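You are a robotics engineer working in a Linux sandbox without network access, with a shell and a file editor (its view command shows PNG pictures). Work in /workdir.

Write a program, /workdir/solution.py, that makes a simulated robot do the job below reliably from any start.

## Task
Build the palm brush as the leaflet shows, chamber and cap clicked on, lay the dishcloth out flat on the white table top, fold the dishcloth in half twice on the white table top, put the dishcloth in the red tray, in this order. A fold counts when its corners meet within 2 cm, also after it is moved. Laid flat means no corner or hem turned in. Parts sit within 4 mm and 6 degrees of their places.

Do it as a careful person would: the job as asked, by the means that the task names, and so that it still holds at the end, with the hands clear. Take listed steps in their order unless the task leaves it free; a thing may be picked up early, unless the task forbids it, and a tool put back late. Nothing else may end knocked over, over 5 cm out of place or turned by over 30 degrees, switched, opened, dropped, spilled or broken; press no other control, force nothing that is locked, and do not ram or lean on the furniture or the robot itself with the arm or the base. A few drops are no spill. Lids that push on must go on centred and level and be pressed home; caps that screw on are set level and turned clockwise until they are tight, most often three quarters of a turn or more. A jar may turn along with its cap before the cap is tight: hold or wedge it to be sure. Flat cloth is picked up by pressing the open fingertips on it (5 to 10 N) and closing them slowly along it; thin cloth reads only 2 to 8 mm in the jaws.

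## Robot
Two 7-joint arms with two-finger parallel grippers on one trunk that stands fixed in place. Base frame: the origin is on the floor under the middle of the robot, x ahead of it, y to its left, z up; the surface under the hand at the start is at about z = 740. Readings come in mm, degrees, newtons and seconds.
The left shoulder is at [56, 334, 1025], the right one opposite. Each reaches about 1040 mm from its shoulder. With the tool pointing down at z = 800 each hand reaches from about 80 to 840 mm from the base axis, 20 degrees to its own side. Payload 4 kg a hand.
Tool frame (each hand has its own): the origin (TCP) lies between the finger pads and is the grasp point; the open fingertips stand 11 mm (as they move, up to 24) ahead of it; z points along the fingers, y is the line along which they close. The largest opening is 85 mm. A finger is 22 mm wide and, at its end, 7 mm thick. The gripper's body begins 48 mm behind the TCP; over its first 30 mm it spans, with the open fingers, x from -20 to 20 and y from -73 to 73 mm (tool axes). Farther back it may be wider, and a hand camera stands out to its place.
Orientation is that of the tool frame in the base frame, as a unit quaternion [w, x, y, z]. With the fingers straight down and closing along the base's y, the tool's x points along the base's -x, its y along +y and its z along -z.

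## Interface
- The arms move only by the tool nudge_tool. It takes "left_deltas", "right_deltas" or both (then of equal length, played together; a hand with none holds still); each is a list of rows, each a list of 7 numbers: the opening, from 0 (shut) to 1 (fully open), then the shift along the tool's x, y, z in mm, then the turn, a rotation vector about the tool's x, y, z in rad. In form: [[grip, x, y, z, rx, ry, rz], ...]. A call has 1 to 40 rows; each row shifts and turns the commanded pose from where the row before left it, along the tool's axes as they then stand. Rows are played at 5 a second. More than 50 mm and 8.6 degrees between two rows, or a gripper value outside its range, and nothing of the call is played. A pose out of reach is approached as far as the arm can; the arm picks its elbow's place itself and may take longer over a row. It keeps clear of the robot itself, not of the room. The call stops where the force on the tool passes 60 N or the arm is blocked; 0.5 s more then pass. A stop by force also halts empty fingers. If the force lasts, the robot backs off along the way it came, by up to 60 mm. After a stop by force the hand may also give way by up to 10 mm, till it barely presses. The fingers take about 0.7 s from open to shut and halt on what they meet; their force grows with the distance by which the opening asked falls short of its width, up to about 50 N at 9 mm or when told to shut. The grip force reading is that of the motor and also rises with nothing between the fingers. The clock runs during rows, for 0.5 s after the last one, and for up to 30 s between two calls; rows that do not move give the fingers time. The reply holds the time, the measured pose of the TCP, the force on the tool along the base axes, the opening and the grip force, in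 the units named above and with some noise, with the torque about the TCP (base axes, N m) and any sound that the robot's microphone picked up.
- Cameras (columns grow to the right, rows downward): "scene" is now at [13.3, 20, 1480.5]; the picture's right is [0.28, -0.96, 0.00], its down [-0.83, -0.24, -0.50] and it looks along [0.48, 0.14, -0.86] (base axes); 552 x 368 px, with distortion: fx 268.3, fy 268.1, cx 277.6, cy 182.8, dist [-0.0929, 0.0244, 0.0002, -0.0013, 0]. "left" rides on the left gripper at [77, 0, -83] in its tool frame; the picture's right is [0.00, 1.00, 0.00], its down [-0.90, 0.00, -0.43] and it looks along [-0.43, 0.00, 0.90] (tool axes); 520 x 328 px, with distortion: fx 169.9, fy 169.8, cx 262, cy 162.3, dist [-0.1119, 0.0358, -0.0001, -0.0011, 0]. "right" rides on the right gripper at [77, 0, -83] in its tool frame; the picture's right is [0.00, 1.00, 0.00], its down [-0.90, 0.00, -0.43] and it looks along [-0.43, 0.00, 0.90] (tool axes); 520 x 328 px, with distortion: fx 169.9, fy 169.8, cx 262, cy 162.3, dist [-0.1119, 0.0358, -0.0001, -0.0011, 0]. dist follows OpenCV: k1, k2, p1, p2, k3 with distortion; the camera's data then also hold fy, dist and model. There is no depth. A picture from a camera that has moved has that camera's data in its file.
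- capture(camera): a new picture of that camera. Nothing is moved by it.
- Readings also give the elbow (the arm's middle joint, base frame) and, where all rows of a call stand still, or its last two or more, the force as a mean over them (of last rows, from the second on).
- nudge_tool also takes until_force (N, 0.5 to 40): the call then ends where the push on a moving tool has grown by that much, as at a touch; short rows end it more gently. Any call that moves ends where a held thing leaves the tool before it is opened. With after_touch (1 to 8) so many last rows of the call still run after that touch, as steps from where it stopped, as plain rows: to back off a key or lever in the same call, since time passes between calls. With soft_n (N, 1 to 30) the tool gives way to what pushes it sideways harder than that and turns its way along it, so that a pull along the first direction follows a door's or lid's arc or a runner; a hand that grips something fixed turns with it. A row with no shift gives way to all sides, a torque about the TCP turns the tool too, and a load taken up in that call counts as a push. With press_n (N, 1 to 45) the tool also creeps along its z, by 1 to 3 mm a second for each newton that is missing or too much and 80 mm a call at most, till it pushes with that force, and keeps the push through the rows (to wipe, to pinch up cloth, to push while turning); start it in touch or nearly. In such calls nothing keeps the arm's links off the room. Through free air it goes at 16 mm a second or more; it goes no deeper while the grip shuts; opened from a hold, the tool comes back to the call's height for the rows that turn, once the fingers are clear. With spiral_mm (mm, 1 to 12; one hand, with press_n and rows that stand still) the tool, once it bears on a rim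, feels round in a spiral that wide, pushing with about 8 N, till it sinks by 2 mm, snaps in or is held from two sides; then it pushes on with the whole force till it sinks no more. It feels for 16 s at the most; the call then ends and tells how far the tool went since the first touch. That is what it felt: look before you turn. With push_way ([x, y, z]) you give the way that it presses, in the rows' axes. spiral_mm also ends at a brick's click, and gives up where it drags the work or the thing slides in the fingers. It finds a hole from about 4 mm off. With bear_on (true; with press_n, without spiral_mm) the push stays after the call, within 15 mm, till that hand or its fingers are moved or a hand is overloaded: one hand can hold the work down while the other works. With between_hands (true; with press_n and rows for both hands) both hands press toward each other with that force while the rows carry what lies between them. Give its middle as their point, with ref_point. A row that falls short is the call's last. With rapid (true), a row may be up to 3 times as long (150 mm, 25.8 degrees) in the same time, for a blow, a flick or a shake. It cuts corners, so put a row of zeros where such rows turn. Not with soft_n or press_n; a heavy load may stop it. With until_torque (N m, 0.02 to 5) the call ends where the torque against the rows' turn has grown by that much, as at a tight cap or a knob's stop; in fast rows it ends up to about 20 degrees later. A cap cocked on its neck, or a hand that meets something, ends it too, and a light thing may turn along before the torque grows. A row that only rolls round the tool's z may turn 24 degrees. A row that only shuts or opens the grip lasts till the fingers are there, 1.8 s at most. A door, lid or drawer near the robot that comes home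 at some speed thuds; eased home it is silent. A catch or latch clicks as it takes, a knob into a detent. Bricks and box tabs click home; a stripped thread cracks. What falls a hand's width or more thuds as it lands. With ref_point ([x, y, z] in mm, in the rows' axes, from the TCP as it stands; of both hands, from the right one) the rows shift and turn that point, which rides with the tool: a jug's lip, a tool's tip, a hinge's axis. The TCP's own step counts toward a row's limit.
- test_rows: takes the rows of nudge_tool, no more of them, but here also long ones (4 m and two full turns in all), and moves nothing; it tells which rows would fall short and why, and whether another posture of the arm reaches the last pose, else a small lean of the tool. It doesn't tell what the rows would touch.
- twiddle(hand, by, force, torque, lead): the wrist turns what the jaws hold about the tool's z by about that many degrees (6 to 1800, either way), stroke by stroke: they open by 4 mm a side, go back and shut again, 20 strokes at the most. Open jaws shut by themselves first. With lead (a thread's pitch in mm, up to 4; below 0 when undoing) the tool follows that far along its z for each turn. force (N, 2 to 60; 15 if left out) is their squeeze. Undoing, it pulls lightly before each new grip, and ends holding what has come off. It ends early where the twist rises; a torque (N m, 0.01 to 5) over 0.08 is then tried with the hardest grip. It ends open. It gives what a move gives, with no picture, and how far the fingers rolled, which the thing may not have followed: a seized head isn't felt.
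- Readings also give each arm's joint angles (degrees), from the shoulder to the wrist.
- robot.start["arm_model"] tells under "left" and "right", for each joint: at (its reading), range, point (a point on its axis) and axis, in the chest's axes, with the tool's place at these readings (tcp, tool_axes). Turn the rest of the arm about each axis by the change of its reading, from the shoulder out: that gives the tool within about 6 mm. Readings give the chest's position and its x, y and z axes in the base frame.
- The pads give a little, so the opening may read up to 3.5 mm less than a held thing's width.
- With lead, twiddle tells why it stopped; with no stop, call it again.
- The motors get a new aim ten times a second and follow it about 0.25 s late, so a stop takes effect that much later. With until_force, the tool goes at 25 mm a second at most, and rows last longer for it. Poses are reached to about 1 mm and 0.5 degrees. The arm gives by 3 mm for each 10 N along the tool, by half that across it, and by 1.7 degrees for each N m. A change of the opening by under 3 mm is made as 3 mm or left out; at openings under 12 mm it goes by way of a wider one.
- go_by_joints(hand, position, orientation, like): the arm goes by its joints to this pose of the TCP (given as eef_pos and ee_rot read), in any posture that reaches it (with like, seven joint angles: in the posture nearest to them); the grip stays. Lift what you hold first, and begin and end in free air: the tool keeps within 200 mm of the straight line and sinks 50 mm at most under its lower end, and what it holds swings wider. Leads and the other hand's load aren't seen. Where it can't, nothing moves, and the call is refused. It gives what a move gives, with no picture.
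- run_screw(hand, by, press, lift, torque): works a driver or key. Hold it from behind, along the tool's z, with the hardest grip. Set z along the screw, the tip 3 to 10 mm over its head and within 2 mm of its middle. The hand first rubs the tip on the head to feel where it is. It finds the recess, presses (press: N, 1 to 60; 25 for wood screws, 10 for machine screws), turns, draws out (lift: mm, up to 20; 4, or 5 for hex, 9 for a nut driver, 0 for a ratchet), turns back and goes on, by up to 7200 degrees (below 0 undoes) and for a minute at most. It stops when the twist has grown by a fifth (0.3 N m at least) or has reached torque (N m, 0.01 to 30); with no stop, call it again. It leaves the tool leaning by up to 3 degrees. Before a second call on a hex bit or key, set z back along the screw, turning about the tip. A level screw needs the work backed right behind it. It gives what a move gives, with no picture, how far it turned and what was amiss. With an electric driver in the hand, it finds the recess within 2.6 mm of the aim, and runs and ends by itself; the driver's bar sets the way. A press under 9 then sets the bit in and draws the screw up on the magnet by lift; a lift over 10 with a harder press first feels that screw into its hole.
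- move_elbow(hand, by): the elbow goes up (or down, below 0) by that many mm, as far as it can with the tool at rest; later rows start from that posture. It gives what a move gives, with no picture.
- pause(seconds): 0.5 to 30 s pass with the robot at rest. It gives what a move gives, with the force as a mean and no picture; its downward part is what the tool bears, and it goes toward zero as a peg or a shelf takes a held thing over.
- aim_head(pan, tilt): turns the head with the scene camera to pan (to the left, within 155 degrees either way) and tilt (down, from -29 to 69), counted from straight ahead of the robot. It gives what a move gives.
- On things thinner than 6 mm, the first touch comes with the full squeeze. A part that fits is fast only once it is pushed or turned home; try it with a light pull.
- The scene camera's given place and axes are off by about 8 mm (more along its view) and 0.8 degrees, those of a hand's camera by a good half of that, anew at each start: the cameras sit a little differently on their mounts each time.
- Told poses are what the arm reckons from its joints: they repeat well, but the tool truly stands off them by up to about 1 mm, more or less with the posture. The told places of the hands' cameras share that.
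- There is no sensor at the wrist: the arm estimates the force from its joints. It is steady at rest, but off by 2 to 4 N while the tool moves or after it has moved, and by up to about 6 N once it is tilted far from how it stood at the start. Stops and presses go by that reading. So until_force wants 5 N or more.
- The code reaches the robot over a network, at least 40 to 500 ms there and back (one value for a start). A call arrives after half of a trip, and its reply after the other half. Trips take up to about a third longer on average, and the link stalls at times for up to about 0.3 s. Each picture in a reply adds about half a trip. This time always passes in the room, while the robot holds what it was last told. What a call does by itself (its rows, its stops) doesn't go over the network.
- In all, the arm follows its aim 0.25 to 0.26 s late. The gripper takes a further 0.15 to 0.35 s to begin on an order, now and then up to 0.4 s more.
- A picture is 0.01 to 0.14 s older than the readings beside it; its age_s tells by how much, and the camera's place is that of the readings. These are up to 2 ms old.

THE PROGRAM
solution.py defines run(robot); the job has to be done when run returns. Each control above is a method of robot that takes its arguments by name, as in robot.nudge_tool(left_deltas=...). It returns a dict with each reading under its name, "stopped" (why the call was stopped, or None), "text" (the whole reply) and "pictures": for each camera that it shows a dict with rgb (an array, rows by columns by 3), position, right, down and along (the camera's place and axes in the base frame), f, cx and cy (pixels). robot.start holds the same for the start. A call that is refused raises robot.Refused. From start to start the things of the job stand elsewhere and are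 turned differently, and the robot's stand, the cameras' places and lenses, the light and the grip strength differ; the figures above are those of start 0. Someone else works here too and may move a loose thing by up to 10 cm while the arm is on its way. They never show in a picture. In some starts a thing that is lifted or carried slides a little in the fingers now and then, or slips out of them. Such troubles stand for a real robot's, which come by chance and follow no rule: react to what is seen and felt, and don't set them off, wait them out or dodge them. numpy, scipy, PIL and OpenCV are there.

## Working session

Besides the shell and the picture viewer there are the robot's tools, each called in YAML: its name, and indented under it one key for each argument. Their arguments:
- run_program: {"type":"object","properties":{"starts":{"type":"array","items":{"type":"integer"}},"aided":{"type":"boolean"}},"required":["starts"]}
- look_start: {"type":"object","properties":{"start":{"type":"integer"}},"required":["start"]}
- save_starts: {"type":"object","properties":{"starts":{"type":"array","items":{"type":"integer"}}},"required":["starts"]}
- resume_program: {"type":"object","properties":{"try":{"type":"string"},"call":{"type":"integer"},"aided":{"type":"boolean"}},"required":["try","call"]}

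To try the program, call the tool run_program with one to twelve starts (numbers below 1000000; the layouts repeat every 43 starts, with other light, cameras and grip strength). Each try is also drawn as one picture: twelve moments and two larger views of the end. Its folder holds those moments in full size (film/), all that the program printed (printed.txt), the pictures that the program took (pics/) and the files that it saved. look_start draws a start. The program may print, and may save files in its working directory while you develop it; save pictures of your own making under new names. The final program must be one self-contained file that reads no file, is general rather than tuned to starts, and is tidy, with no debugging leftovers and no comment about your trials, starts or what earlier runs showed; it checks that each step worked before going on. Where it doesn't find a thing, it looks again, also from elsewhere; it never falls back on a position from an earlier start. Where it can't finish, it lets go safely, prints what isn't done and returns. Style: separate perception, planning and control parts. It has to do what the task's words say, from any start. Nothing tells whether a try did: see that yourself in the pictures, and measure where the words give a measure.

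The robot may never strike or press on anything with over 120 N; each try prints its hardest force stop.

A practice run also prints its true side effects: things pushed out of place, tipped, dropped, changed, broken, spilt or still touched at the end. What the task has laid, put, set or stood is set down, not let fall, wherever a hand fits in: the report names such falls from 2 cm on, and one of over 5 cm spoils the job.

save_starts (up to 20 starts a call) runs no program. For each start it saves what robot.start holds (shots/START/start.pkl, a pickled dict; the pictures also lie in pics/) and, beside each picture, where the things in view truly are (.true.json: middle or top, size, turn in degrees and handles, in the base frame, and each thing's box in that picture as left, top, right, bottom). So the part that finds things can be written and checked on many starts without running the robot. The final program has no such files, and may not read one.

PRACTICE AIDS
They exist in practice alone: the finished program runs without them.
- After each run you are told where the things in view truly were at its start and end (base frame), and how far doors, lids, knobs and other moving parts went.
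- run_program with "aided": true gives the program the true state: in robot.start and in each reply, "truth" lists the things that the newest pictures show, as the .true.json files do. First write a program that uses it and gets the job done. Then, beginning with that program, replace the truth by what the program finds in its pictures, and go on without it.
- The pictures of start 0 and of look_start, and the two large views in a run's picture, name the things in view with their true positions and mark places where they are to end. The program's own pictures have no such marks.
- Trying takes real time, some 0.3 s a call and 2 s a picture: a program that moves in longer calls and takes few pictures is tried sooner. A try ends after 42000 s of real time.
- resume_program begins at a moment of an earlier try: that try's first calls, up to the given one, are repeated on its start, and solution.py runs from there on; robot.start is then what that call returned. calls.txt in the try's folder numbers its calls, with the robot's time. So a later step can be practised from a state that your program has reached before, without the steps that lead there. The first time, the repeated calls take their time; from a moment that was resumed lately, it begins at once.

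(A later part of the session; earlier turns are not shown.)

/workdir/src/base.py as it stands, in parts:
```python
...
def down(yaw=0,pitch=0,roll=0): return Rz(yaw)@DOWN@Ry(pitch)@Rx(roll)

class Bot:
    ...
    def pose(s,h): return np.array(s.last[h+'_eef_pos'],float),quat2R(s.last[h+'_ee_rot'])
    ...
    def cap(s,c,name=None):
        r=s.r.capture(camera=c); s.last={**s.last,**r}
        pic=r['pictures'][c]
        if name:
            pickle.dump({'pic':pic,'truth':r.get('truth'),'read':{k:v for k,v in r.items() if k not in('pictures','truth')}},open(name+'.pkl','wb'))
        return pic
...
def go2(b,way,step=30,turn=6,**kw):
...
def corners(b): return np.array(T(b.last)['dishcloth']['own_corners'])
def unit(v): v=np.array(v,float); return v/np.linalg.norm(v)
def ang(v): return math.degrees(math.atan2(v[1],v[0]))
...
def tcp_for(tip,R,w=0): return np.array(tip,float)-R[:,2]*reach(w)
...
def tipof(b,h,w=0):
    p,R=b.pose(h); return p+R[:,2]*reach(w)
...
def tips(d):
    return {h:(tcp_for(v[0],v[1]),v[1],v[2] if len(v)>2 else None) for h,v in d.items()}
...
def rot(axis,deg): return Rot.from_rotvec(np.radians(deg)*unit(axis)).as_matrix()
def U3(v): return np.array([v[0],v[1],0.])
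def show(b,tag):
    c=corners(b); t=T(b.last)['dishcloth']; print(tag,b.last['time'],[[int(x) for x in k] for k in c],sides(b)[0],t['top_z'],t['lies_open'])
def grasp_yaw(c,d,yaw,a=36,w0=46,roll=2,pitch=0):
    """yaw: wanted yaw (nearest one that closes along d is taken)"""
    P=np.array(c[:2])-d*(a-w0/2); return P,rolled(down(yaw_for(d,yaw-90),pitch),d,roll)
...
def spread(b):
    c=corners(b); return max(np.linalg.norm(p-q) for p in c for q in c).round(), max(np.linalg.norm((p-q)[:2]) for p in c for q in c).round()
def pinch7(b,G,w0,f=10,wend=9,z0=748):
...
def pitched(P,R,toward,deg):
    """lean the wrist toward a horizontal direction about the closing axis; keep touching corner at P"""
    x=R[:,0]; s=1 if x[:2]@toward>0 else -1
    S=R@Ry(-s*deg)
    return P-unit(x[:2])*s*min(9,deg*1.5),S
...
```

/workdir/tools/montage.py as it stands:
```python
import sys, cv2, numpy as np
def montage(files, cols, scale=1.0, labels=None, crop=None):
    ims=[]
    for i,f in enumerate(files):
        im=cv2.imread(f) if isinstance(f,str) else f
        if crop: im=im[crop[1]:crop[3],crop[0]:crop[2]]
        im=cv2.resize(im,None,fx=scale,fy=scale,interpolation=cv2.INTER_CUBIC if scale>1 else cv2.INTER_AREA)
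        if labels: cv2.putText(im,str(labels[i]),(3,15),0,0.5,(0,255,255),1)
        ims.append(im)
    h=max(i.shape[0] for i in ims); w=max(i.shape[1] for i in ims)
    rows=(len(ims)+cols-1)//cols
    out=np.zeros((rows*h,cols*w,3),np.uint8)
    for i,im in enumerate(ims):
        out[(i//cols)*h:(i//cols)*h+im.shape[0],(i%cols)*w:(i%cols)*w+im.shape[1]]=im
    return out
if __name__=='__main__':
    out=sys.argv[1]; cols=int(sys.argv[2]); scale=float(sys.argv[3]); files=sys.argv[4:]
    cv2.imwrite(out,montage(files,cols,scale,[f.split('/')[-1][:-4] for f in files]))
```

View /workdir/v/a.png

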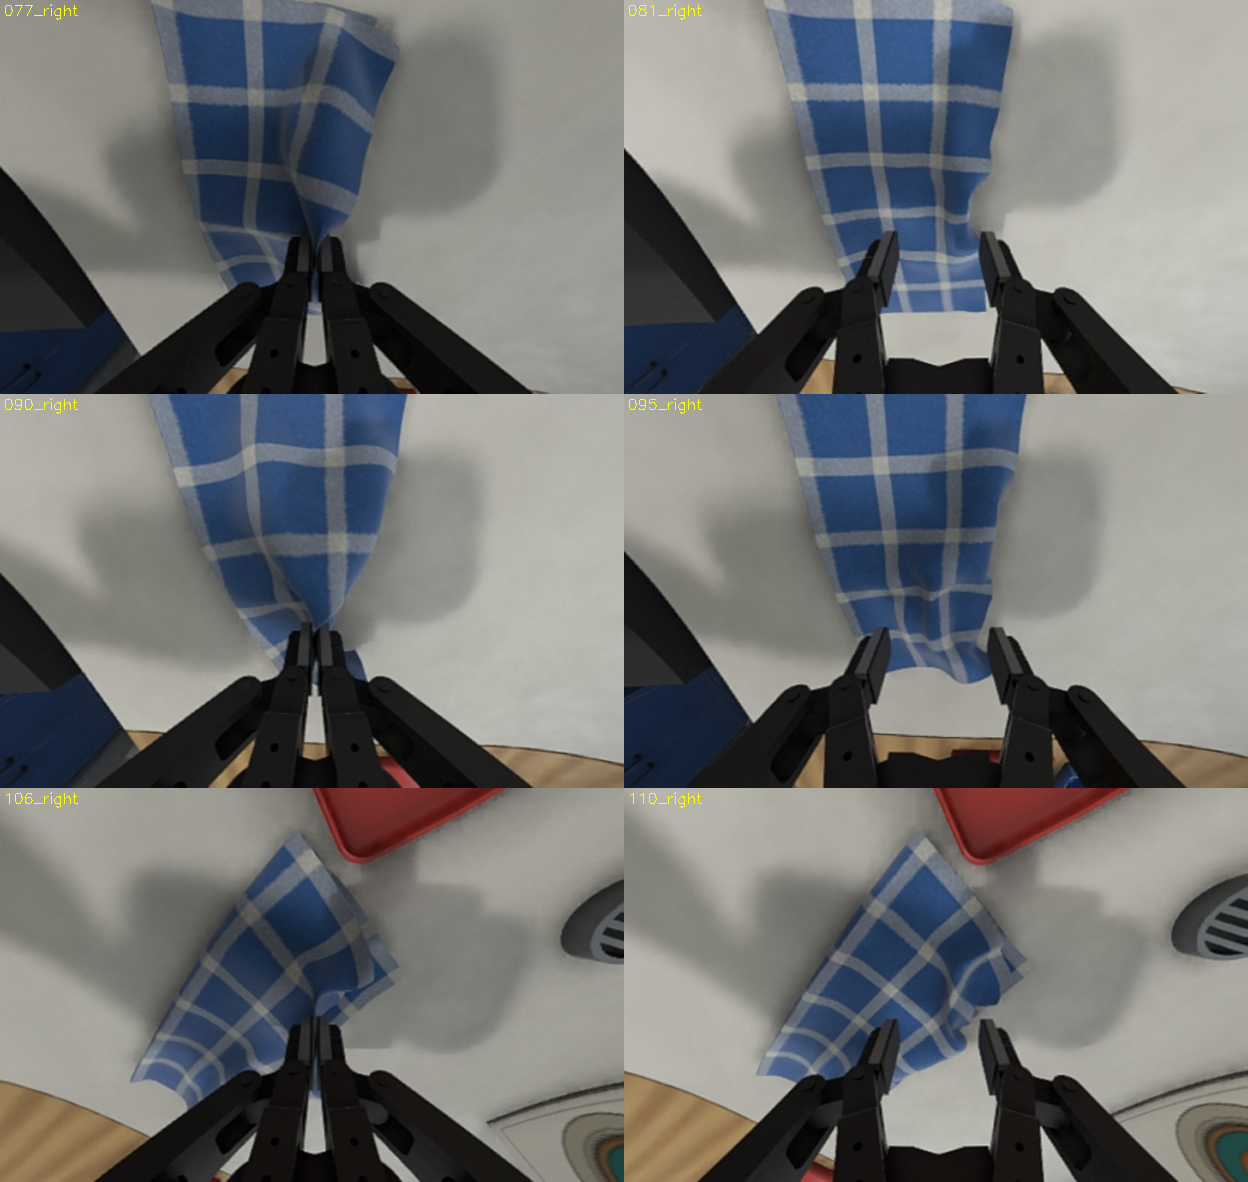

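```bash
cd /workdir
cat > src/exp28.py <<'EOF'
def run(robot):
    b=Bot(robot); b.cap('scene'); H=('left','right')
    c=corners(b)[:,:2]; A=c[0]; B=c[1]; v=unit(A-B); u=np.array([v[1],-v[0]]); M=(A+B)/2; S=M-u*141
    G={'right':grasp_yaw(M,u,-90,36,50,2),'left':pitched(S+u*12,down(ang(u)),-u,10)}
    go2(b,tips({'left':([360,-100,880],G['left'][1],50/85)}),turn=8)
    go2(b,tips({'right':([*G['right'][0],800],G['right'][1],50/85)}),turn=8)
    go2(b,tips({'left':([*G['left'][0],800],G['left'][1],50/85)}),turn=8); b.cap('left')
    print(pinch7(b,G,50,12,9)); show(b,'pinched'); b.cap('left'); b.cap('right')
    P={h:tipof(b,h)[:2] for h in H}
    def W(t,z,lean=0): return tips({h:([*(P[h]+v*t),z],rot(U3(-u),lean)@G[h][1]) for h in H})
    go2(b,W(0,890),step=20); show(b,'up'); b.cap('scene'); b.cap('right')
    go2(b,W(-120,890),step=20); show(b,'shift')
    go2(b,[W(-80,870),W(50,775,15),W(75,751,25)],step=15); show(b,'laid'); b.cap('scene')
    go2(b,{h:(None,None,26/85) for h in H}); show(b,'open')
    go2(b,[W(90,770,25),W(90,810,10)],step=10); show(b,'out'); print(spread(b))
    go2(b,{'left':([400,100,950],down(0),None)})
    go2(b,tips({'right':([*(M-u*70-v*10),850],down(-90),.6)})); b.cap('scene'); b.cap('right')
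EOF
cat src/base.py src/exp28.py > solution.py
```

```text
(no output)
```

resume_program:
  try: "033_start40"
  call: 48
  aided: true

```text
start 40: the program ran to its end; ended at 143 s after 25 calls; force stops 0; side effects: none; picture: runs/035_start40/film.png
truly, at the start (base frame, mm): drip dish middle [612.0, 316.0, 756.0], turned -161.0 degrees; drain grid middle [578.0, 12.0, 748.0], turned -63.0 degrees; bristle head middle [674.0, 144.0, 758.0], turned -109.0 degrees; soap chamber middle [594.0, 148.0, 759.0], turned -110.0 degrees; push cap middle [485.0, 209.0, 750.0], turned -12.0 degrees; dishcloth middle [545.0, -224.0, 758.0], its own corners [[465.0, -197.0, 742.0], [527.0, -297.0, 741.0], [671.0, -293.0, 744.0], [565.0, -74.0, 741.0]], 40% lying open; white table top top [610.0, 150.0, 740.0], turned 90.0 degrees; set tray top [363.0, 21.0, 744.0], turned -106.0 degrees; sandal soap middle [455.0, 315.0, 749.0], turned -81.0 degrees; rose soap middle [370.0, 315.0, 749.0], turned -95.0 degrees; sampler box right back ear middle [511.0, 414.0, 741.0], turned to 0.0 degrees (shut 90.0, open 0.0); sampler box right side middle [422.0, 414.0, 741.0], turned to -0.0 degrees (shut 90.0, open 0.0); sampler box right lid wing middle [598.0, 425.0, 741.0], turned to 0.0 degrees (shut 90.0, open 0.0); sampler box right front ear middle [332.0, 414.0, 741.0], turned to -0.0 degrees (shut 90.0, open 0.0); red tray middle [363.0, 21.0, 754.0], turned -106.0 degrees; sampler box back wall middle [512.0, 520.0, 741.0], turned to -0.0 degrees (shut 90.0, open 0.0)
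truly, at the end (base frame, mm): drip dish middle [612.0, 316.0, 756.0], turned -161.0 degrees; drain grid middle [578.0, 12.0, 748.0], turned -63.0 degrees; bristle head middle [674.0, 144.0, 758.0], turned -109.0 degrees; soap chamber middle [594.0, 148.0, 759.0], turned -110.0 degrees; push cap middle [485.0, 209.0, 750.0], turned -12.0 degrees; dishcloth middle [441.0, -219.0, 748.0], its own corners [[528.0, -243.0, 741.0], [513.0, -295.0, 741.0], [516.0, -293.0, 746.0], [531.0, -222.0, 749.0]], 29% lying open; white table top top [610.0, 150.0, 740.0], turned 90.0 degrees; set tray top [363.0, 21.0, 744.0], turned -106.0 degrees; red tray middle [363.0, 21.0, 754.0], turned -106.0 degrees; rose soap middle [370.0, 315.0, 749.0], turned -95.0 degrees; sandal soap middle [455.0, 315.0, 749.0], turned -81.0 degrees; sampler box right side middle [422.0, 414.0, 741.0], turned to -0.0 degrees (shut 90.0, open 0.0); sampler box right front ear middle [332.0, 414.0, 741.0], turned to -0.0 degrees (shut 90.0, open 0.0); sampler box right back ear middle [511.0, 414.0, 741.0], turned to 0.0 degrees (shut 90.0, open 0.0); sampler box right lid wing middle [598.0, 425.0, 741.0], turned to 0.0 degrees (shut 90.0, open 0.0)
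truly, parts that move: sampler box right back ear turns from 90 (shut) to 0 (open) degrees: 0 at the start, 0 to 0 on the way, 0 at the end; sampler box right side turns from 90 (shut) to 0 (open) degrees: -0 at the start, -0 to -0 on the way, -0 at the end; sampler box right lid wing turns from 90 (shut) to 0 (open) degrees: 0 at the start, 0 to 0 on the way, 0 at the end; sampler box right front ear turns from 90 (shut) to 0 (open) degrees: -0 at the start, -0 to -0 on the way, -0 at the end; sampler box back wall turns from 90 (shut) to 0 (open) degrees: -0 at the start, -0 to -0 on the way, -0 at the end
{'right': 'tip741.5 w9.2 > w8.8 f6.1 (w12.4 f1.4) > w3.6 f44.6', 'left': 'tip743.3 w8.0 > w3.2 f35.1'}
pinched 123.0 [[476, -106, 742], [495, -390, 741], [503, -389, 745], [482, -112, 741]] [284, 9, 277, 8] 763.0 0.44
up 126.0 [[527, -191, 795], [524, -281, 792], [535, -289, 804], [534, -193, 811]] [90, 18, 96, 17] 907.0 0.15
  ! 128.8 ['left hand out of reach, approached as far as the arm can: row 5 (row 5: joint 4 at its end (1 is at the shoulder); short by 11.0 mm and 0.0 degrees)']
shift 128.8 [[531, -282, 798], [522, -361, 793], [533, -374, 804], [537, -282, 814]] [79, 20, 92, 17] 909.0 0.14
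laid 133.2 [[528, -247, 741], [513, -295, 741], [516, -292, 746], [532, -226, 748]] [50, 6, 67, 22] 778.0 0.27
open 135.7 [[528, -243, 741], [513, -295, 741], [516, -293, 746], [530, -222, 749]] [54, 6, 72, 22] 776.0 0.29
out 138.0 [[528, -243, 741], [513, -295, 741], [516, -293, 746], [531, -222, 749]] [54, 6, 72, 22] 775.0 0.29
(np.float64(76.0), np.float64(75.0))
```

```bash
cd /workdir; python tools/montage.py v/a.png 3 1 runs/035_start40/pics/*.png
```

```text
(no output)
```

View /workdir/v/a.png

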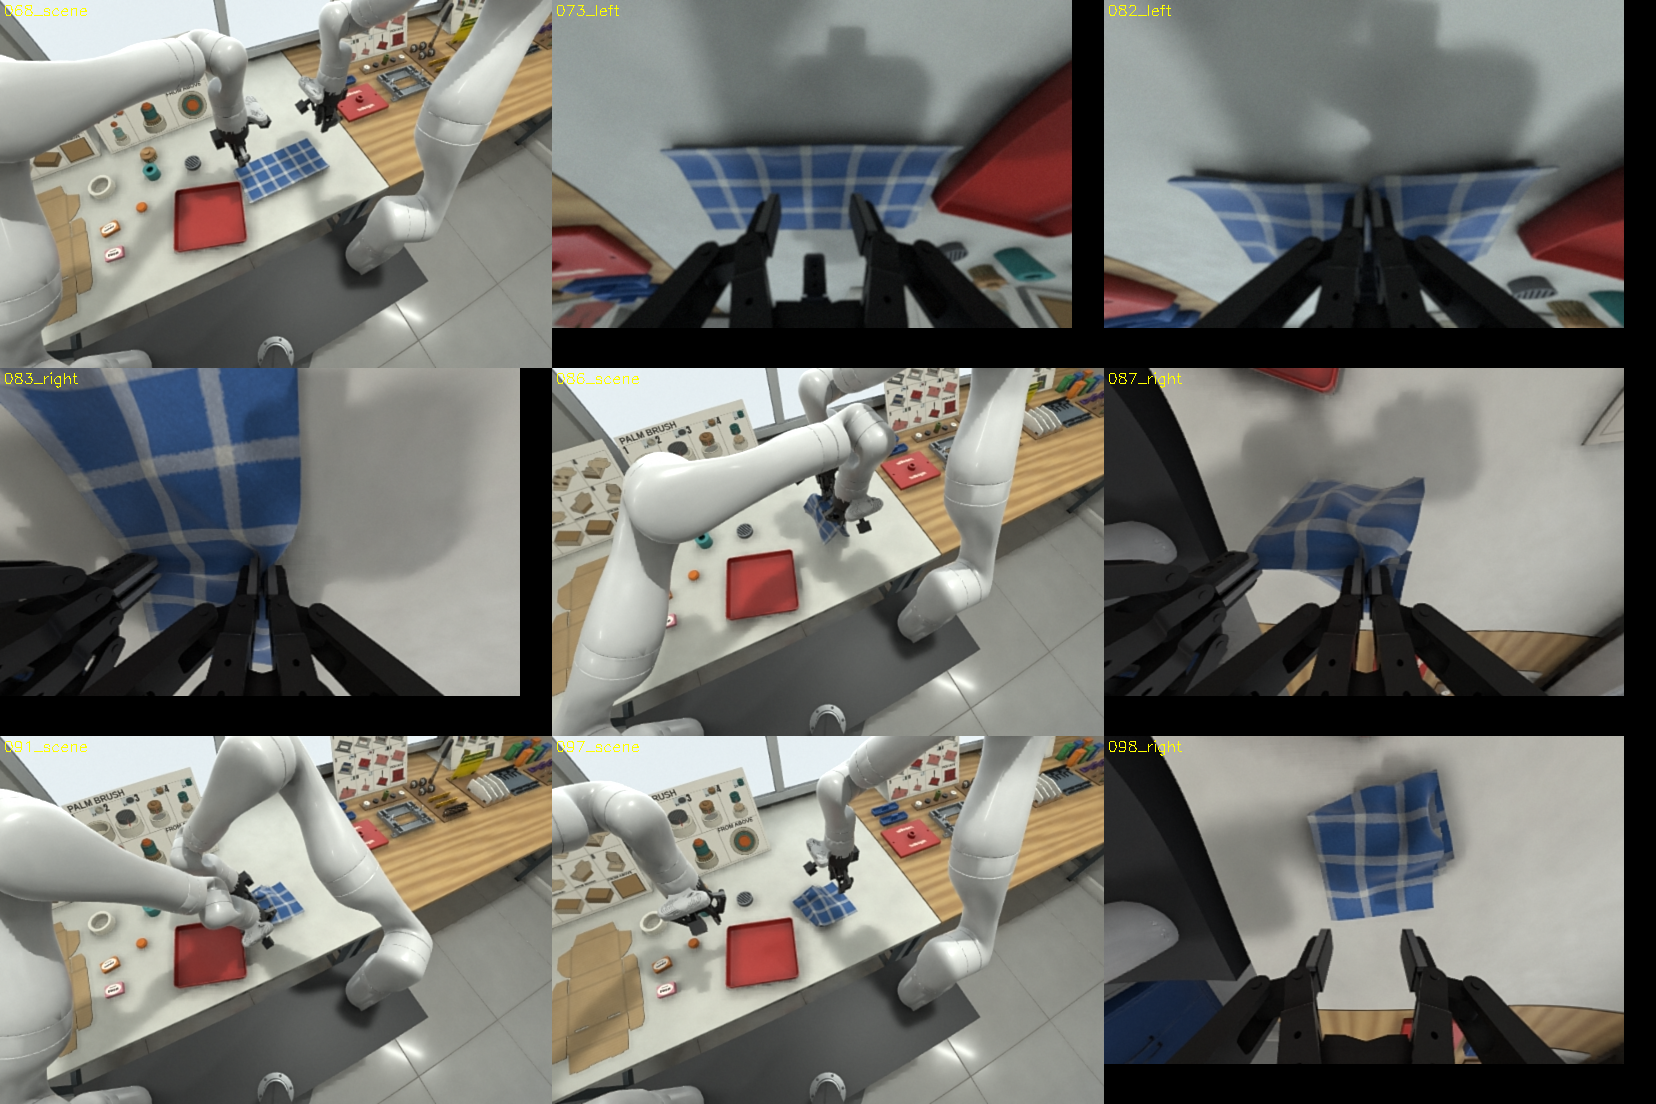

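```bash
cd /workdir
cat > src/exp29.py <<'EOF'
def run(robot):
    b=Bot(robot); b.cap('scene'); h='right'
    go2(b,{'left':([450,200,1000],down(20),None),'right':([560,-300,880],down(-150),None)},turn=8,step=45)
    for k,(off,ins,pit,w0,f) in enumerate([(0,12,0,40,30),(-85,3,10,40,12),(85,-6,5,40,20)]):
        b.cap('scene'); c=corners(b)[:,:2]; A=c[0]; B=c[1]; v=unit(A-B); u=np.array([v[1],-v[0]]); M=(A+B)/2
        E=M+v*off-u*ins
        G={h:pitched(E,down(ang(u)-180),u,pit)}
        go2(b,tips({h:([*G[h][0],790],G[h][1],w0/85)}),turn=8)
        print(k,pinch7(b,G,w0,f,9)); p=b.pose(h)[0]; show(b,'pinched')
        go2(b,{h:(p+[0,0,25],None,None)},step=15); show(b,'lifted'); b.cap('right')
        go2(b,{h:(p+[0,0,3],None,None)},step=15)
        go2(b,{h:(None,None,w0/85)}); go2(b,{h:(p+[0,0,50],None,None)}); show(b,'released'); b.cap('right')
EOF
cat src/base.py src/exp29.py > solution.py
```

```text
(no output)
```

resume_program:
  try: "033_start40"
  call: 48
  aided: true

```text
start 40: the program ran to its end; ended at 154 s after 40 calls; force stops 0; side effects: none; picture: runs/036_start40/film.png
truly, at the start (base frame, mm): drip dish middle [612.0, 316.0, 756.0], turned -161.0 degrees; drain grid middle [578.0, 12.0, 748.0], turned -63.0 degrees; bristle head middle [674.0, 144.0, 758.0], turned -109.0 degrees; soap chamber middle [594.0, 148.0, 759.0], turned -110.0 degrees; push cap middle [485.0, 209.0, 750.0], turned -12.0 degrees; dishcloth middle [545.0, -224.0, 758.0], its own corners [[465.0, -197.0, 742.0], [527.0, -297.0, 741.0], [671.0, -293.0, 744.0], [565.0, -74.0, 741.0]], 40% lying open; white table top top [610.0, 150.0, 740.0], turned 90.0 degrees; set tray top [363.0, 21.0, 744.0], turned -106.0 degrees; sandal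 soap middle [455.0, 315.0, 749.0], turned -81.0 degrees; rose soap middle [370.0, 315.0, 749.0], turned -95.0 degrees; sampler box right back ear middle [511.0, 414.0, 741.0], turned to 0.0 degrees (shut 90.0, open 0.0); sampler box right side middle [422.0, 414.0, 741.0], turned to -0.0 degrees (shut 90.0, open 0.0); sampler box right lid wing middle [598.0, 425.0, 741.0], turned to 0.0 degrees (shut 90.0, open 0.0); sampler box right front ear middle [332.0, 414.0, 741.0], turned to -0.0 degrees (shut 90.0, open 0.0); red tray middle [363.0, 21.0, 754.0], turned -106.0 degrees; sampler box back wall middle [512.0, 520.0, 741.0], turned to -0.0 degrees (shut 90.0, open 0.0)
truly, at the end (base frame, mm): drip dish middle [612.0, 316.0, 756.0], turned -161.0 degrees; drain grid middle [578.0, 12.0, 748.0], turned -63.0 degrees; bristle head middle [674.0, 144.0, 758.0], turned -109.0 degrees; soap chamber middle [594.0, 148.0, 759.0], turned -110.0 degrees; push cap middle [485.0, 209.0, 750.0], turned -12.0 degrees; dishcloth middle [447.0, -247.0, 743.0], its own corners [[510.0, -110.0, 742.0], [526.0, -379.0, 741.0], [530.0, -374.0, 747.0], [512.0, -119.0, 741.0]], 49% lying open; white table top top [610.0, 150.0, 740.0], turned 90.0 degrees; set tray top [363.0, 21.0, 744.0], turned -106.0 degrees; red tray middle [363.0, 21.0, 754.0], turned -106.0 degrees; sandal soap middle [455.0, 315.0, 749.0], turned -81.0 degrees; rose soap middle [370.0, 315.0, 749.0], turned -95.0 degrees; sampler box right side middle [422.0, 414.0, 741.0], turned to -0.0 degrees (shut 90.0, open 0.0); sampler box right back ear middle [511.0, 414.0, 741.0], turned to 0.0 degrees (shut 90.0, open 0.0); sampler box right front ear middle [332.0, 414.0, 741.0], turned to -0.0 degrees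 (shut 90.0, open 0.0); sampler box right lid wing middle [598.0, 425.0, 741.0], turned to 0.0 degrees (shut 90.0, open 0.0); brush leaflet middle [852.0, 65.0, 873.0], turned -88.0 degrees
truly, parts that move: sampler box right back ear turns from 90 (shut) to 0 (open) degrees: 0 at the start, 0 to 0 on the way, 0 at the end; sampler box right side turns from 90 (shut) to 0 (open) degrees: -0 at the start, -0 to -0 on the way, -0 at the end; sampler box right lid wing turns from 90 (shut) to 0 (open) degrees: 0 at the start, 0 to 0 on the way, 0 at the end; sampler box right front ear turns from 90 (shut) to 0 (open) degrees: -0 at the start, -0 to -0 on the way, -0 at the end; sampler box back wall turns from 90 (shut) to 0 (open) degrees: -0 at the start, -0 to -0 on the way, -0 at the end
0 {'right': 'tip742.6 w7.7 > w2.4 f41.7'}
pinched 109.7 [[507, -118, 742], [521, -372, 741], [532, -370, 745], [512, -122, 741]] [254, 11, 248, 6] 761.0 0.48
lifted 110.8 [[505, -117, 742], [518, -375, 741], [528, -371, 745], [509, -122, 741]] [258, 11, 249, 6] 777.0 0.48
released 114.9 [[502, -111, 742], [516, -382, 741], [526, -378, 745], [506, -115, 741]] [271, 11, 263, 5] 761.0 0.49
1 {'right': 'tip743.9 w9.2 > w2.4 f20.6 (w5.3 f0.1) > w2.4 f44.4'}
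pinched 131.4 [[500, -107, 742], [521, -369, 741], [524, -357, 751], [504, -111, 741]] [262, 15, 247, 5] 756.0 0.48
lifted 132.8 [[500, -107, 742], [522, -374, 741], [523, -354, 750], [504, -111, 741]] [267, 21, 243, 5] 778.0 0.48
released 137.0 [[500, -107, 742], [522, -380, 741], [525, -373, 747], [504, -111, 741]] [273, 9, 262, 5] 757.0 0.48
2 {'right': 'tip742.3 w8.8 > w2.0 f45.1'}
pinched 147.7 [[510, -125, 741], [526, -379, 741], [530, -374, 747], [505, -128, 743]] [254, 8, 247, 6] 763.0 0.48
lifted 148.8 [[511, -115, 743], [526, -379, 741], [530, -374, 747], [500, -136, 744]] [264, 8, 239, 23] 779.0 0.48
released 153.7 [[510, -110, 742], [526, -379, 741], [530, -374, 747], [512, -119, 741]] [269, 8, 255, 9] 757.0 0.49
```

```bash
cd /workdir; python tools/montage.py v/a.png 2 1.2 runs/036_start40/pics/*right.png
```

```text
(no output)
```

View /workdir/v/a.png

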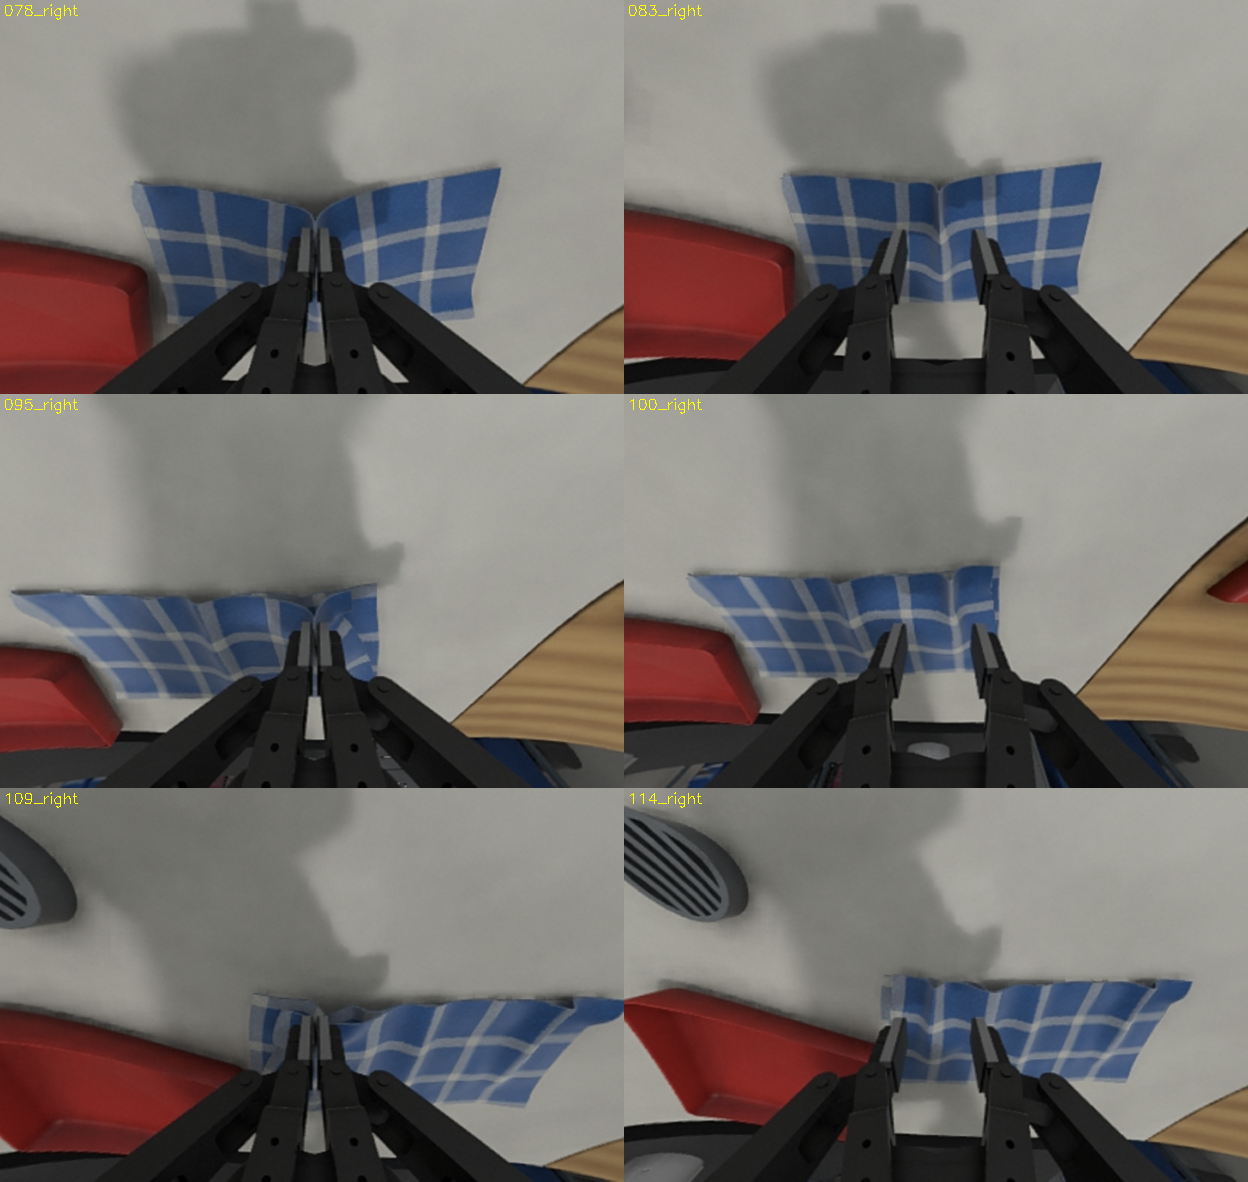

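```bash
cd /workdir
cat > src/exp30.py <<'EOF'
def run(robot):
    b=Bot(robot); b.cap('scene'); H=('left','right')
    c=corners(b)[:,:2]; A=c[0]; B=c[1]; v=unit(A-B); u=np.array([v[1],-v[0]]); M=(A+B)/2; S=M-u*141
    G={'right':(M-u*12,down(ang(u)-180)),'left':pitched(S+u*12,down(ang(u)),-u,6)}
    go2(b,tips({'left':([360,-100,880],G['left'][1],50/85),'right':([560,-300,880],down(-150),.5)}),turn=8)
    go2(b,tips({'right':([*G['right'][0],800],G['right'][1],44/85)}),turn=8)
    go2(b,tips({'left':([*G['left'][0],800],G['left'][1],44/85)}),turn=8); b.cap('left')
    print(pinch7(b,G,44,25,9)); show(b,'pinched'); b.cap('left'); b.cap('right')
    P={h:tipof(b,h)[:2] for h in H}
    def W(t,z,lean=0): return tips({h:([*(P[h]+v*t),z],rot(U3(-u),lean)@G[h][1]) for h in H})
    go2(b,W(0,890),step=20); show(b,'up'); b.cap('scene'); b.cap('right')
    go2(b,W(-120,890,10),step=20); show(b,'shift')
    go2(b,[W(-80,870,10),W(50,775,15),W(75,751,25)],step=15); show(b,'laid'); b.cap('scene')
    go2(b,{h:(None,None,26/85) for h in H}); show(b,'open')
    go2(b,[W(90,770,25),W(90,810,10)],step=10); show(b,'out'); print(spread(b))
    go2(b,{'left':([400,100,950],down(0),None)})
    go2(b,tips({'right':([*(M-u*70-v*10),850],down(-90),.6)})); b.cap('scene'); b.cap('right')
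EOF
cat src/base.py src/exp30.py > solution.py
```

```text
(no output)
```

resume_program:
  try: "033_start40"
  call: 48
  aided: true

```text
start 40: the program ran to its end; ended at 148 s after 25 calls; force stops 0; side effects: none; picture: runs/037_start40/film.png
truly, at the start (base frame, mm): drip dish middle [612.0, 316.0, 756.0], turned -161.0 degrees; drain grid middle [578.0, 12.0, 748.0], turned -63.0 degrees; bristle head middle [674.0, 144.0, 758.0], turned -109.0 degrees; soap chamber middle [594.0, 148.0, 759.0], turned -110.0 degrees; push cap middle [485.0, 209.0, 750.0], turned -12.0 degrees; dishcloth middle [545.0, -224.0, 758.0], its own corners [[465.0, -197.0, 742.0], [527.0, -297.0, 741.0], [671.0, -293.0, 744.0], [565.0, -74.0, 741.0]], 40% lying open; white table top top [610.0, 150.0, 740.0], turned 90.0 degrees; set tray top [363.0, 21.0, 744.0], turned -106.0 degrees; sandal soap middle [455.0, 315.0, 749.0], turned -81.0 degrees; rose soap middle [370.0, 315.0, 749.0], turned -95.0 degrees; sampler box right back ear middle [511.0, 414.0, 741.0], turned to 0.0 degrees (shut 90.0, open 0.0); sampler box right side middle [422.0, 414.0, 741.0], turned to -0.0 degrees (shut 90.0, open 0.0); sampler box right lid wing middle [598.0, 425.0, 741.0], turned to 0.0 degrees (shut 90.0, open 0.0); sampler box right front ear middle [332.0, 414.0, 741.0], turned to -0.0 degrees (shut 90.0, open 0.0); red tray middle [363.0, 21.0, 754.0], turned -106.0 degrees; sampler box back wall middle [512.0, 520.0, 741.0], turned to -0.0 degrees (shut 90.0, open 0.0)
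truly, at the end (base frame, mm): drip dish middle [612.0, 316.0, 756.0], turned -161.0 degrees; drain grid middle [578.0, 12.0, 748.0], turned -63.0 degrees; bristle head middle [674.0, 144.0, 758.0], turned -109.0 degrees; soap chamber middle [594.0, 148.0, 759.0], turned -110.0 degrees; push cap middle [485.0, 209.0, 750.0], turned -12.0 degrees; dishcloth middle [422.0, -245.0, 745.0], its own corners [[456.0, -338.0, 741.0], [446.0, -337.0, 742.0], [508.0, -305.0, 751.0], [503.0, -298.0, 746.0]], 28% lying open; white table top top [610.0, 150.0, 740.0], turned 90.0 degrees; set tray top [363.0, 21.0, 744.0], turned -106.0 degrees; red tray middle [363.0, 21.0, 754.0], turned -106.0 degrees; rose soap middle [370.0, 315.0, 749.0], turned -95.0 degrees; sandal soap middle [455.0, 315.0, 749.0], turned -81.0 degrees; sampler box right side middle [422.0, 414.0, 741.0], turned to -0.0 degrees (shut 90.0, open 0.0); sampler box right front ear middle [332.0, 414.0, 741.0], turned to -0.0 degrees (shut 90.0, open 0.0); sampler box right back ear middle [511.0, 414.0, 741.0], turned to 0.0 degrees (shut 90.0, open 0.0); sampler box right lid wing middle [598.0, 425.0, 741.0], turned to 0.0 degrees (shut 90.0, open 0.0)
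truly, parts that move: sampler box right back ear turns from 90 (shut) to 0 (open) degrees: 0 at the start, 0 to 0 on the way, 0 at the end; sampler box right side turns from 90 (shut) to 0 (open) degrees: -0 at the start, -0 to -0 on the way, -0 at the end; sampler box right lid wing turns from 90 (shut) to 0 (open) degrees: 0 at the start, 0 to 0 on the way, 0 at the end; sampler box right front ear turns from 90 (shut) to 0 (open) degrees: -0 at the start, -0 to -0 on the way, -0 at the end; sampler box back wall turns from 90 (shut) to 0 (open) degrees: -0 at the start, -0 to -0 on the way, -0 at the end
{'right': 'tip742.7 w10.4 > w2.7 f14.9 (w5.3 f0.1) > w2.4 f44.4', 'left': 'tip742.3 w10.0 > w3.6 f44.6'}
pinched 121.5 [[491, -119, 741], [506, -378, 741], [516, -376, 744], [495, -120, 741]] [259, 10, 256, 4] 762.0 0.45
up 124.7 [[486, -222, 742], [474, -273, 741], [505, -270, 753], [503, -226, 753]] [52, 33, 44, 20] 897.0 0.08
  ! 130.8 ['left hand out of reach, approached as far as the arm can: row 6 (row 6: the arm would meet the other arm; short by 17.0 mm and 2.0 degrees)']
shift 130.8 [[471, -330, 741], [461, -332, 741], [504, -381, 758], [503, -355, 757]] [10, 67, 26, 43] 903.0 0.09
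laid 136.5 [[456, -338, 741], [446, -337, 742], [509, -304, 751], [503, -298, 746]] [10, 71, 9, 61] 764.0 0.27
open 138.4 [[456, -338, 741], [446, -337, 742], [508, -305, 751], [503, -298, 746]] [10, 70, 9, 61] 760.0 0.28
out 140.8 [[456, -338, 741], [446, -337, 742], [508, -305, 751], [503, -298, 746]] [10, 70, 9, 61] 760.0 0.28
(np.float64(70.0), np.float64(70.0))
```

```bash
cd /workdir; python tools/montage.py v/a.png 3 1 runs/037_start40/pics/*.png
```

```text
(no output)
```

View /workdir/v/a.png

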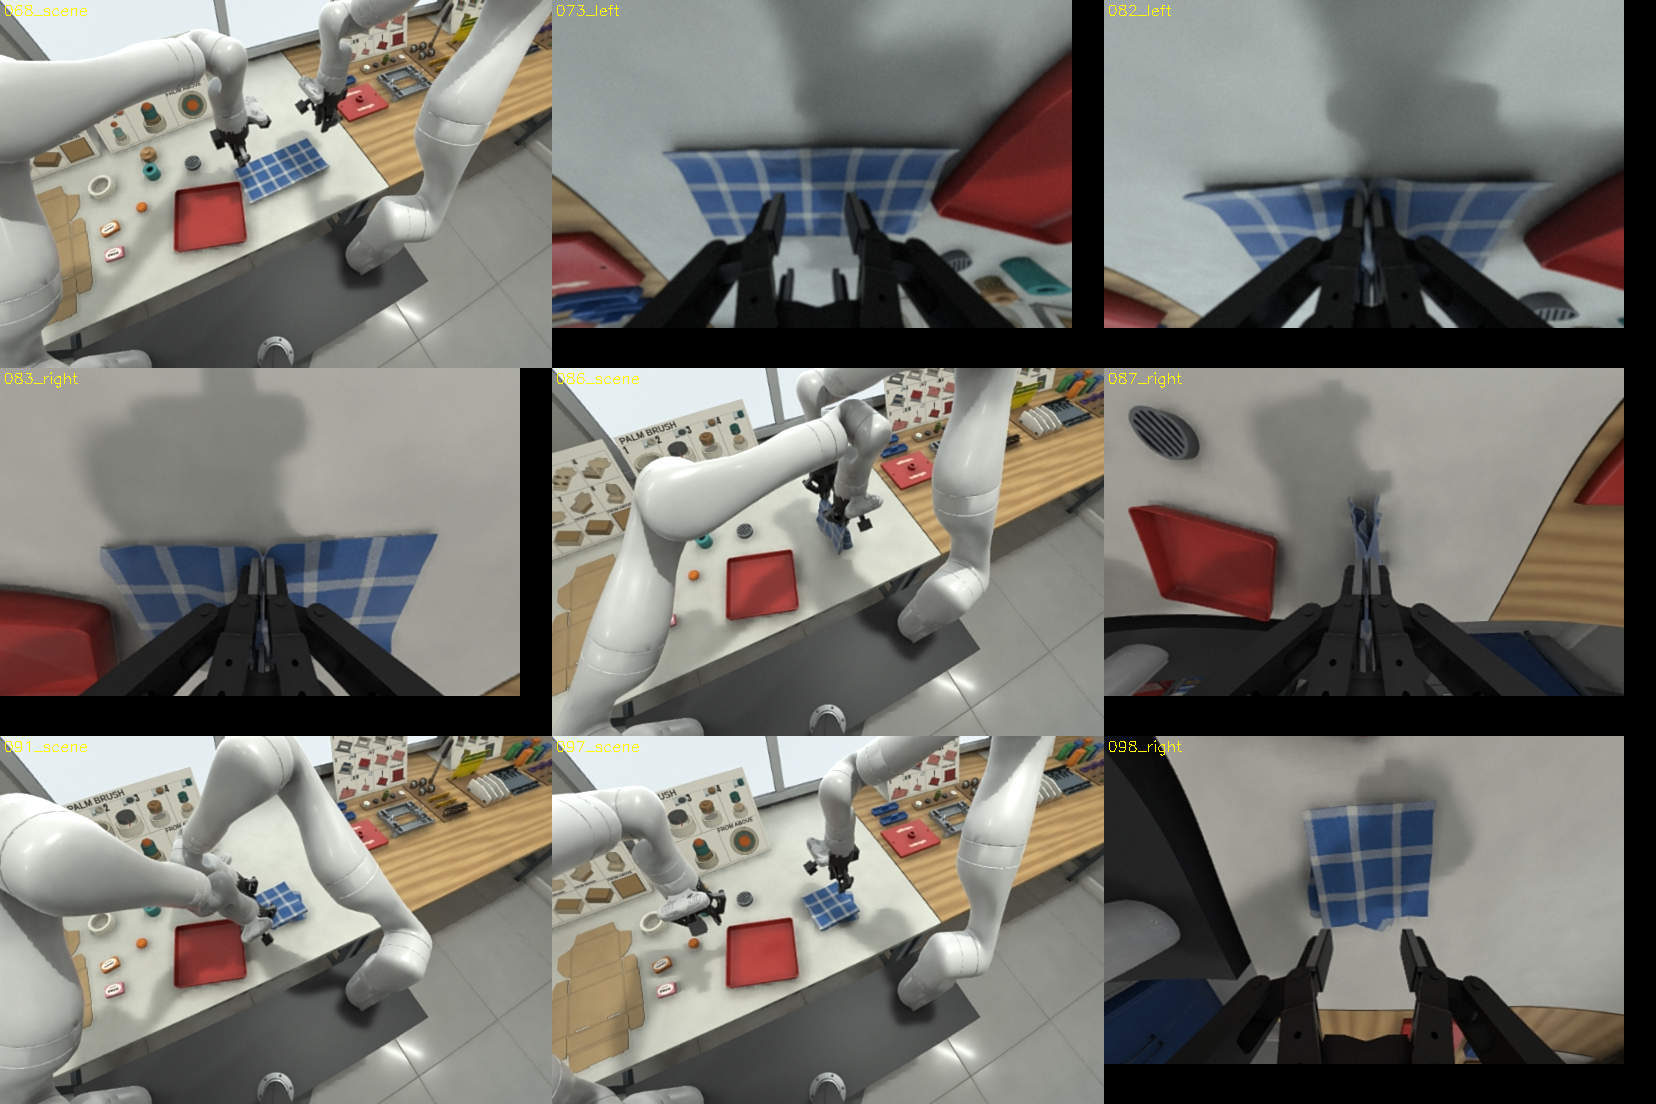

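```bash
cd /workdir
cat >> src/base.py <<'EOF'
def pinch8(b,G,w0,f=25,wend=14,z0=748,dw=8):
    go2(b,{h:(tcp_for([*G[h][0],z0],G[h][1],w0),G[h][1],w0/85) for h in G})
    ws=[w0]*4+[w for w in np.arange(w0-dw,wend+3.5,-dw)]+[wend]; t0=b.last['time']
    b.last=b.r.nudge_tool(**{h+'_deltas':[[float(w)/85,0,0,0,0,0,0] for w in ws] for h in G},press_n=f)
    s={h:f"t{b.last['time']-t0:.1f} tip{tipof(b,h,wend)[2]:.1f} w{b.last[h+'_grip_width']} F{b.last[h+'_wrist_force'][2]}" for h in G}
    b.last=b.r.nudge_tool(**{h+'_deltas':[[wend/85,0,0,-1.5,0,0,0]] for h in G})
    for h in G: s[h]+=f" > tip{tipof(b,h,wend)[2]:.1f} w{b.last[h+'_grip_width']} F{b.last[h+'_wrist_force'][2]}"
    b.last=b.r.nudge_tool(**{h+'_deltas':[[0,0,0,0,0,0,0]] for h in G})
    for h in G: b.grip[h]=0; s[h]+=f" > w{b.last[h+'_grip_width']} f{b.last[h+'_grasp_force']}"
    return s
EOF
cat > src/exp31.py <<'EOF'
def run(robot):
    b=Bot(robot); b.cap('scene'); H=('right',)
    c=corners(b)[:,:2]; A=c[0]; B=c[1]; v=unit(A-B); u=np.array([v[1],-v[0]]); M=(A+B)/2
    G={'right':(M-u*62,down(ang(u)-180))}
    go2(b,{'left':([450,200,1000],down(20),None),'right':([520,-300,880],down(-150),.5)},turn=8,step=45)
    go2(b,tips({'right':([*G['right'][0],800],G['right'][1],70/85)}),turn=8)
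    print(pinch8(b,G,70,25)); show(b,'pinched'); b.cap('right')
    P={h:tipof(b,h)[:2] for h in H}
    def W(t,z,lean=0): return tips({h:([*(P[h]+v*t),z],rot(U3(-u),lean)@G[h][1]) for h in H})
    go2(b,W(0,885),step=20); show(b,'up'); b.cap('scene'); b.cap('right')
    go2(b,W(-150,885,0),step=20); show(b,'shift')
    go2(b,[W(-110,860,5),W(20,770,15),W(45,751,25)],step=15); show(b,'laid'); b.cap('scene')
    go2(b,{h:(None,None,30/85) for h in H}); show(b,'open')
    go2(b,[W(75,765,25),W(75,810,10)],step=10); show(b,'out'); print(spread(b))
    go2(b,tips({'right':([*(M-u*70-v*40),850],down(-90),.6)})); b.cap('scene'); b.cap('right')
EOF
cat src/base.py src/exp31.py > solution.py
```

```text
(no output)
```

resume_program:
  try: "033_start40"
  call: 48
  aided: true

```text
start 40: the program ran to its end; ended at 168 s after 19 calls; force stops 0; side effects: none; picture: runs/038_start40/film.png
truly, at the start (base frame, mm): drip dish middle [612.0, 316.0, 756.0], turned -161.0 degrees; drain grid middle [578.0, 12.0, 748.0], turned -63.0 degrees; bristle head middle [674.0, 144.0, 758.0], turned -109.0 degrees; soap chamber middle [594.0, 148.0, 759.0], turned -110.0 degrees; push cap middle [485.0, 209.0, 750.0], turned -12.0 degrees; dishcloth middle [545.0, -224.0, 758.0], its own corners [[465.0, -197.0, 742.0], [527.0, -297.0, 741.0], [671.0, -293.0, 744.0], [565.0, -74.0, 741.0]], 40% lying open; white table top top [610.0, 150.0, 740.0], turned 90.0 degrees; set tray top [363.0, 21.0, 744.0], turned -106.0 degrees; sandal soap middle [455.0, 315.0, 749.0], turned -81.0 degrees; rose soap middle [370.0, 315.0, 749.0], turned -95.0 degrees; sampler box right back ear middle [511.0, 414.0, 741.0], turned to 0.0 degrees (shut 90.0, open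 0.0); sampler box right side middle [422.0, 414.0, 741.0], turned to -0.0 degrees (shut 90.0, open 0.0); sampler box right lid wing middle [598.0, 425.0, 741.0], turned to 0.0 degrees (shut 90.0, open 0.0); sampler box right front ear middle [332.0, 414.0, 741.0], turned to -0.0 degrees (shut 90.0, open 0.0); red tray middle [363.0, 21.0, 754.0], turned -106.0 degrees; sampler box back wall middle [512.0, 520.0, 741.0], turned to -0.0 degrees (shut 90.0, open 0.0)
truly, at the end (base frame, mm): drip dish middle [612.0, 316.0, 756.0], turned -161.0 degrees; drain grid middle [578.0, 12.0, 748.0], turned -63.0 degrees; bristle head middle [674.0, 144.0, 758.0], turned -109.0 degrees; soap chamber middle [594.0, 148.0, 759.0], turned -110.0 degrees; push cap middle [485.0, 209.0, 750.0], turned -12.0 degrees; dishcloth middle [444.0, -290.0, 750.0], its own corners [[525.0, -303.0, 742.0], [505.0, -371.0, 741.0], [526.0, -341.0, 755.0], [519.0, -336.0, 749.0]], 26% lying open; white table top top [610.0, 150.0, 740.0], turned 90.0 degrees; set tray top [363.0, 21.0, 744.0], turned -106.0 degrees; sandal soap middle [455.0, 315.0, 749.0], turned -81.0 degrees; rose soap middle [370.0, 315.0, 749.0], turned -95.0 degrees; red tray middle [363.0, 21.0, 754.0], turned -106.0 degrees; sampler box right side middle [422.0, 414.0, 741.0], turned to -0.0 degrees (shut 90.0, open 0.0); sampler box right back ear middle [511.0, 414.0, 741.0], turned to 0.0 degrees (shut 90.0, open 0.0); sampler box right front ear middle [332.0, 414.0, 741.0], turned to -0.0 degrees (shut 90.0, open 0.0); sampler box right lid wing middle [598.0, 425.0, 741.0], turned to 0.0 degrees (shut 90.0, open 0.0); sampler box middle [422.0, 520.0, 741.0], turned -90.0 degrees
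truly, parts that move: sampler box right back ear turns from 90 (shut) to 0 (open) degrees: 0 at the start, 0 to 0 on the way, 0 at the end; sampler box right side turns from 90 (shut) to 0 (open) degrees: -0 at the start, -0 to -0 on the way, -0 at the end; sampler box right lid wing turns from 90 (shut) to 0 (open) degrees: 0 at the start, 0 to 0 on the way, 0 at the end; sampler box right front ear turns from 90 (shut) to 0 (open) degrees: -0 at the start, -0 to -0 on the way, -0 at the end; sampler box back wall turns from 90 (shut) to 0 (open) degrees: -0 at the start, -0 to -0 on the way, -0 at the end
{'right': 't36.5 tip707.5 w74.0 F25.4 > tip707.6 w73.6 F18.9 > w73.6 f12.5'}
pinched 148.4 [[502, -136, 741], [500, -361, 741], [510, -363, 745], [505, -140, 741]] [225, 10, 223, 5] 786.0 0.41
  ! 150.3 ['stopped in row 4 (right hand): the held thing left the tool; the commanded pose is now the measured one']
up 150.3 [[503, -134, 741], [499, -364, 741], [509, -366, 745], [506, -138, 741]] [230, 10, 228, 5] 780.0 0.42
shift 153.9 [[525, -338, 743], [514, -397, 741], [456, -454, 745], [529, -386, 753]] [60, 81, 100, 49] 888.0 0.18
laid 158.3 [[525, -303, 742], [505, -371, 741], [527, -340, 754], [519, -335, 749]] [70, 40, 10, 33] 772.0 0.27
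open 160.1 [[525, -303, 742], [505, -371, 741], [526, -341, 755], [519, -336, 749]] [70, 39, 10, 34] 771.0 0.26
out 162.7 [[525, -303, 742], [505, -371, 741], [526, -341, 755], [519, -336, 749]] [70, 39, 10, 34] 771.0 0.26
(np.float64(71.0), np.float64(71.0))
```

```bash
cd /workdir; python tools/montage.py v/a.png 3 1 $(ls runs/038_start40/pics/*.png | tail -6)
```

```text
(no output)
```

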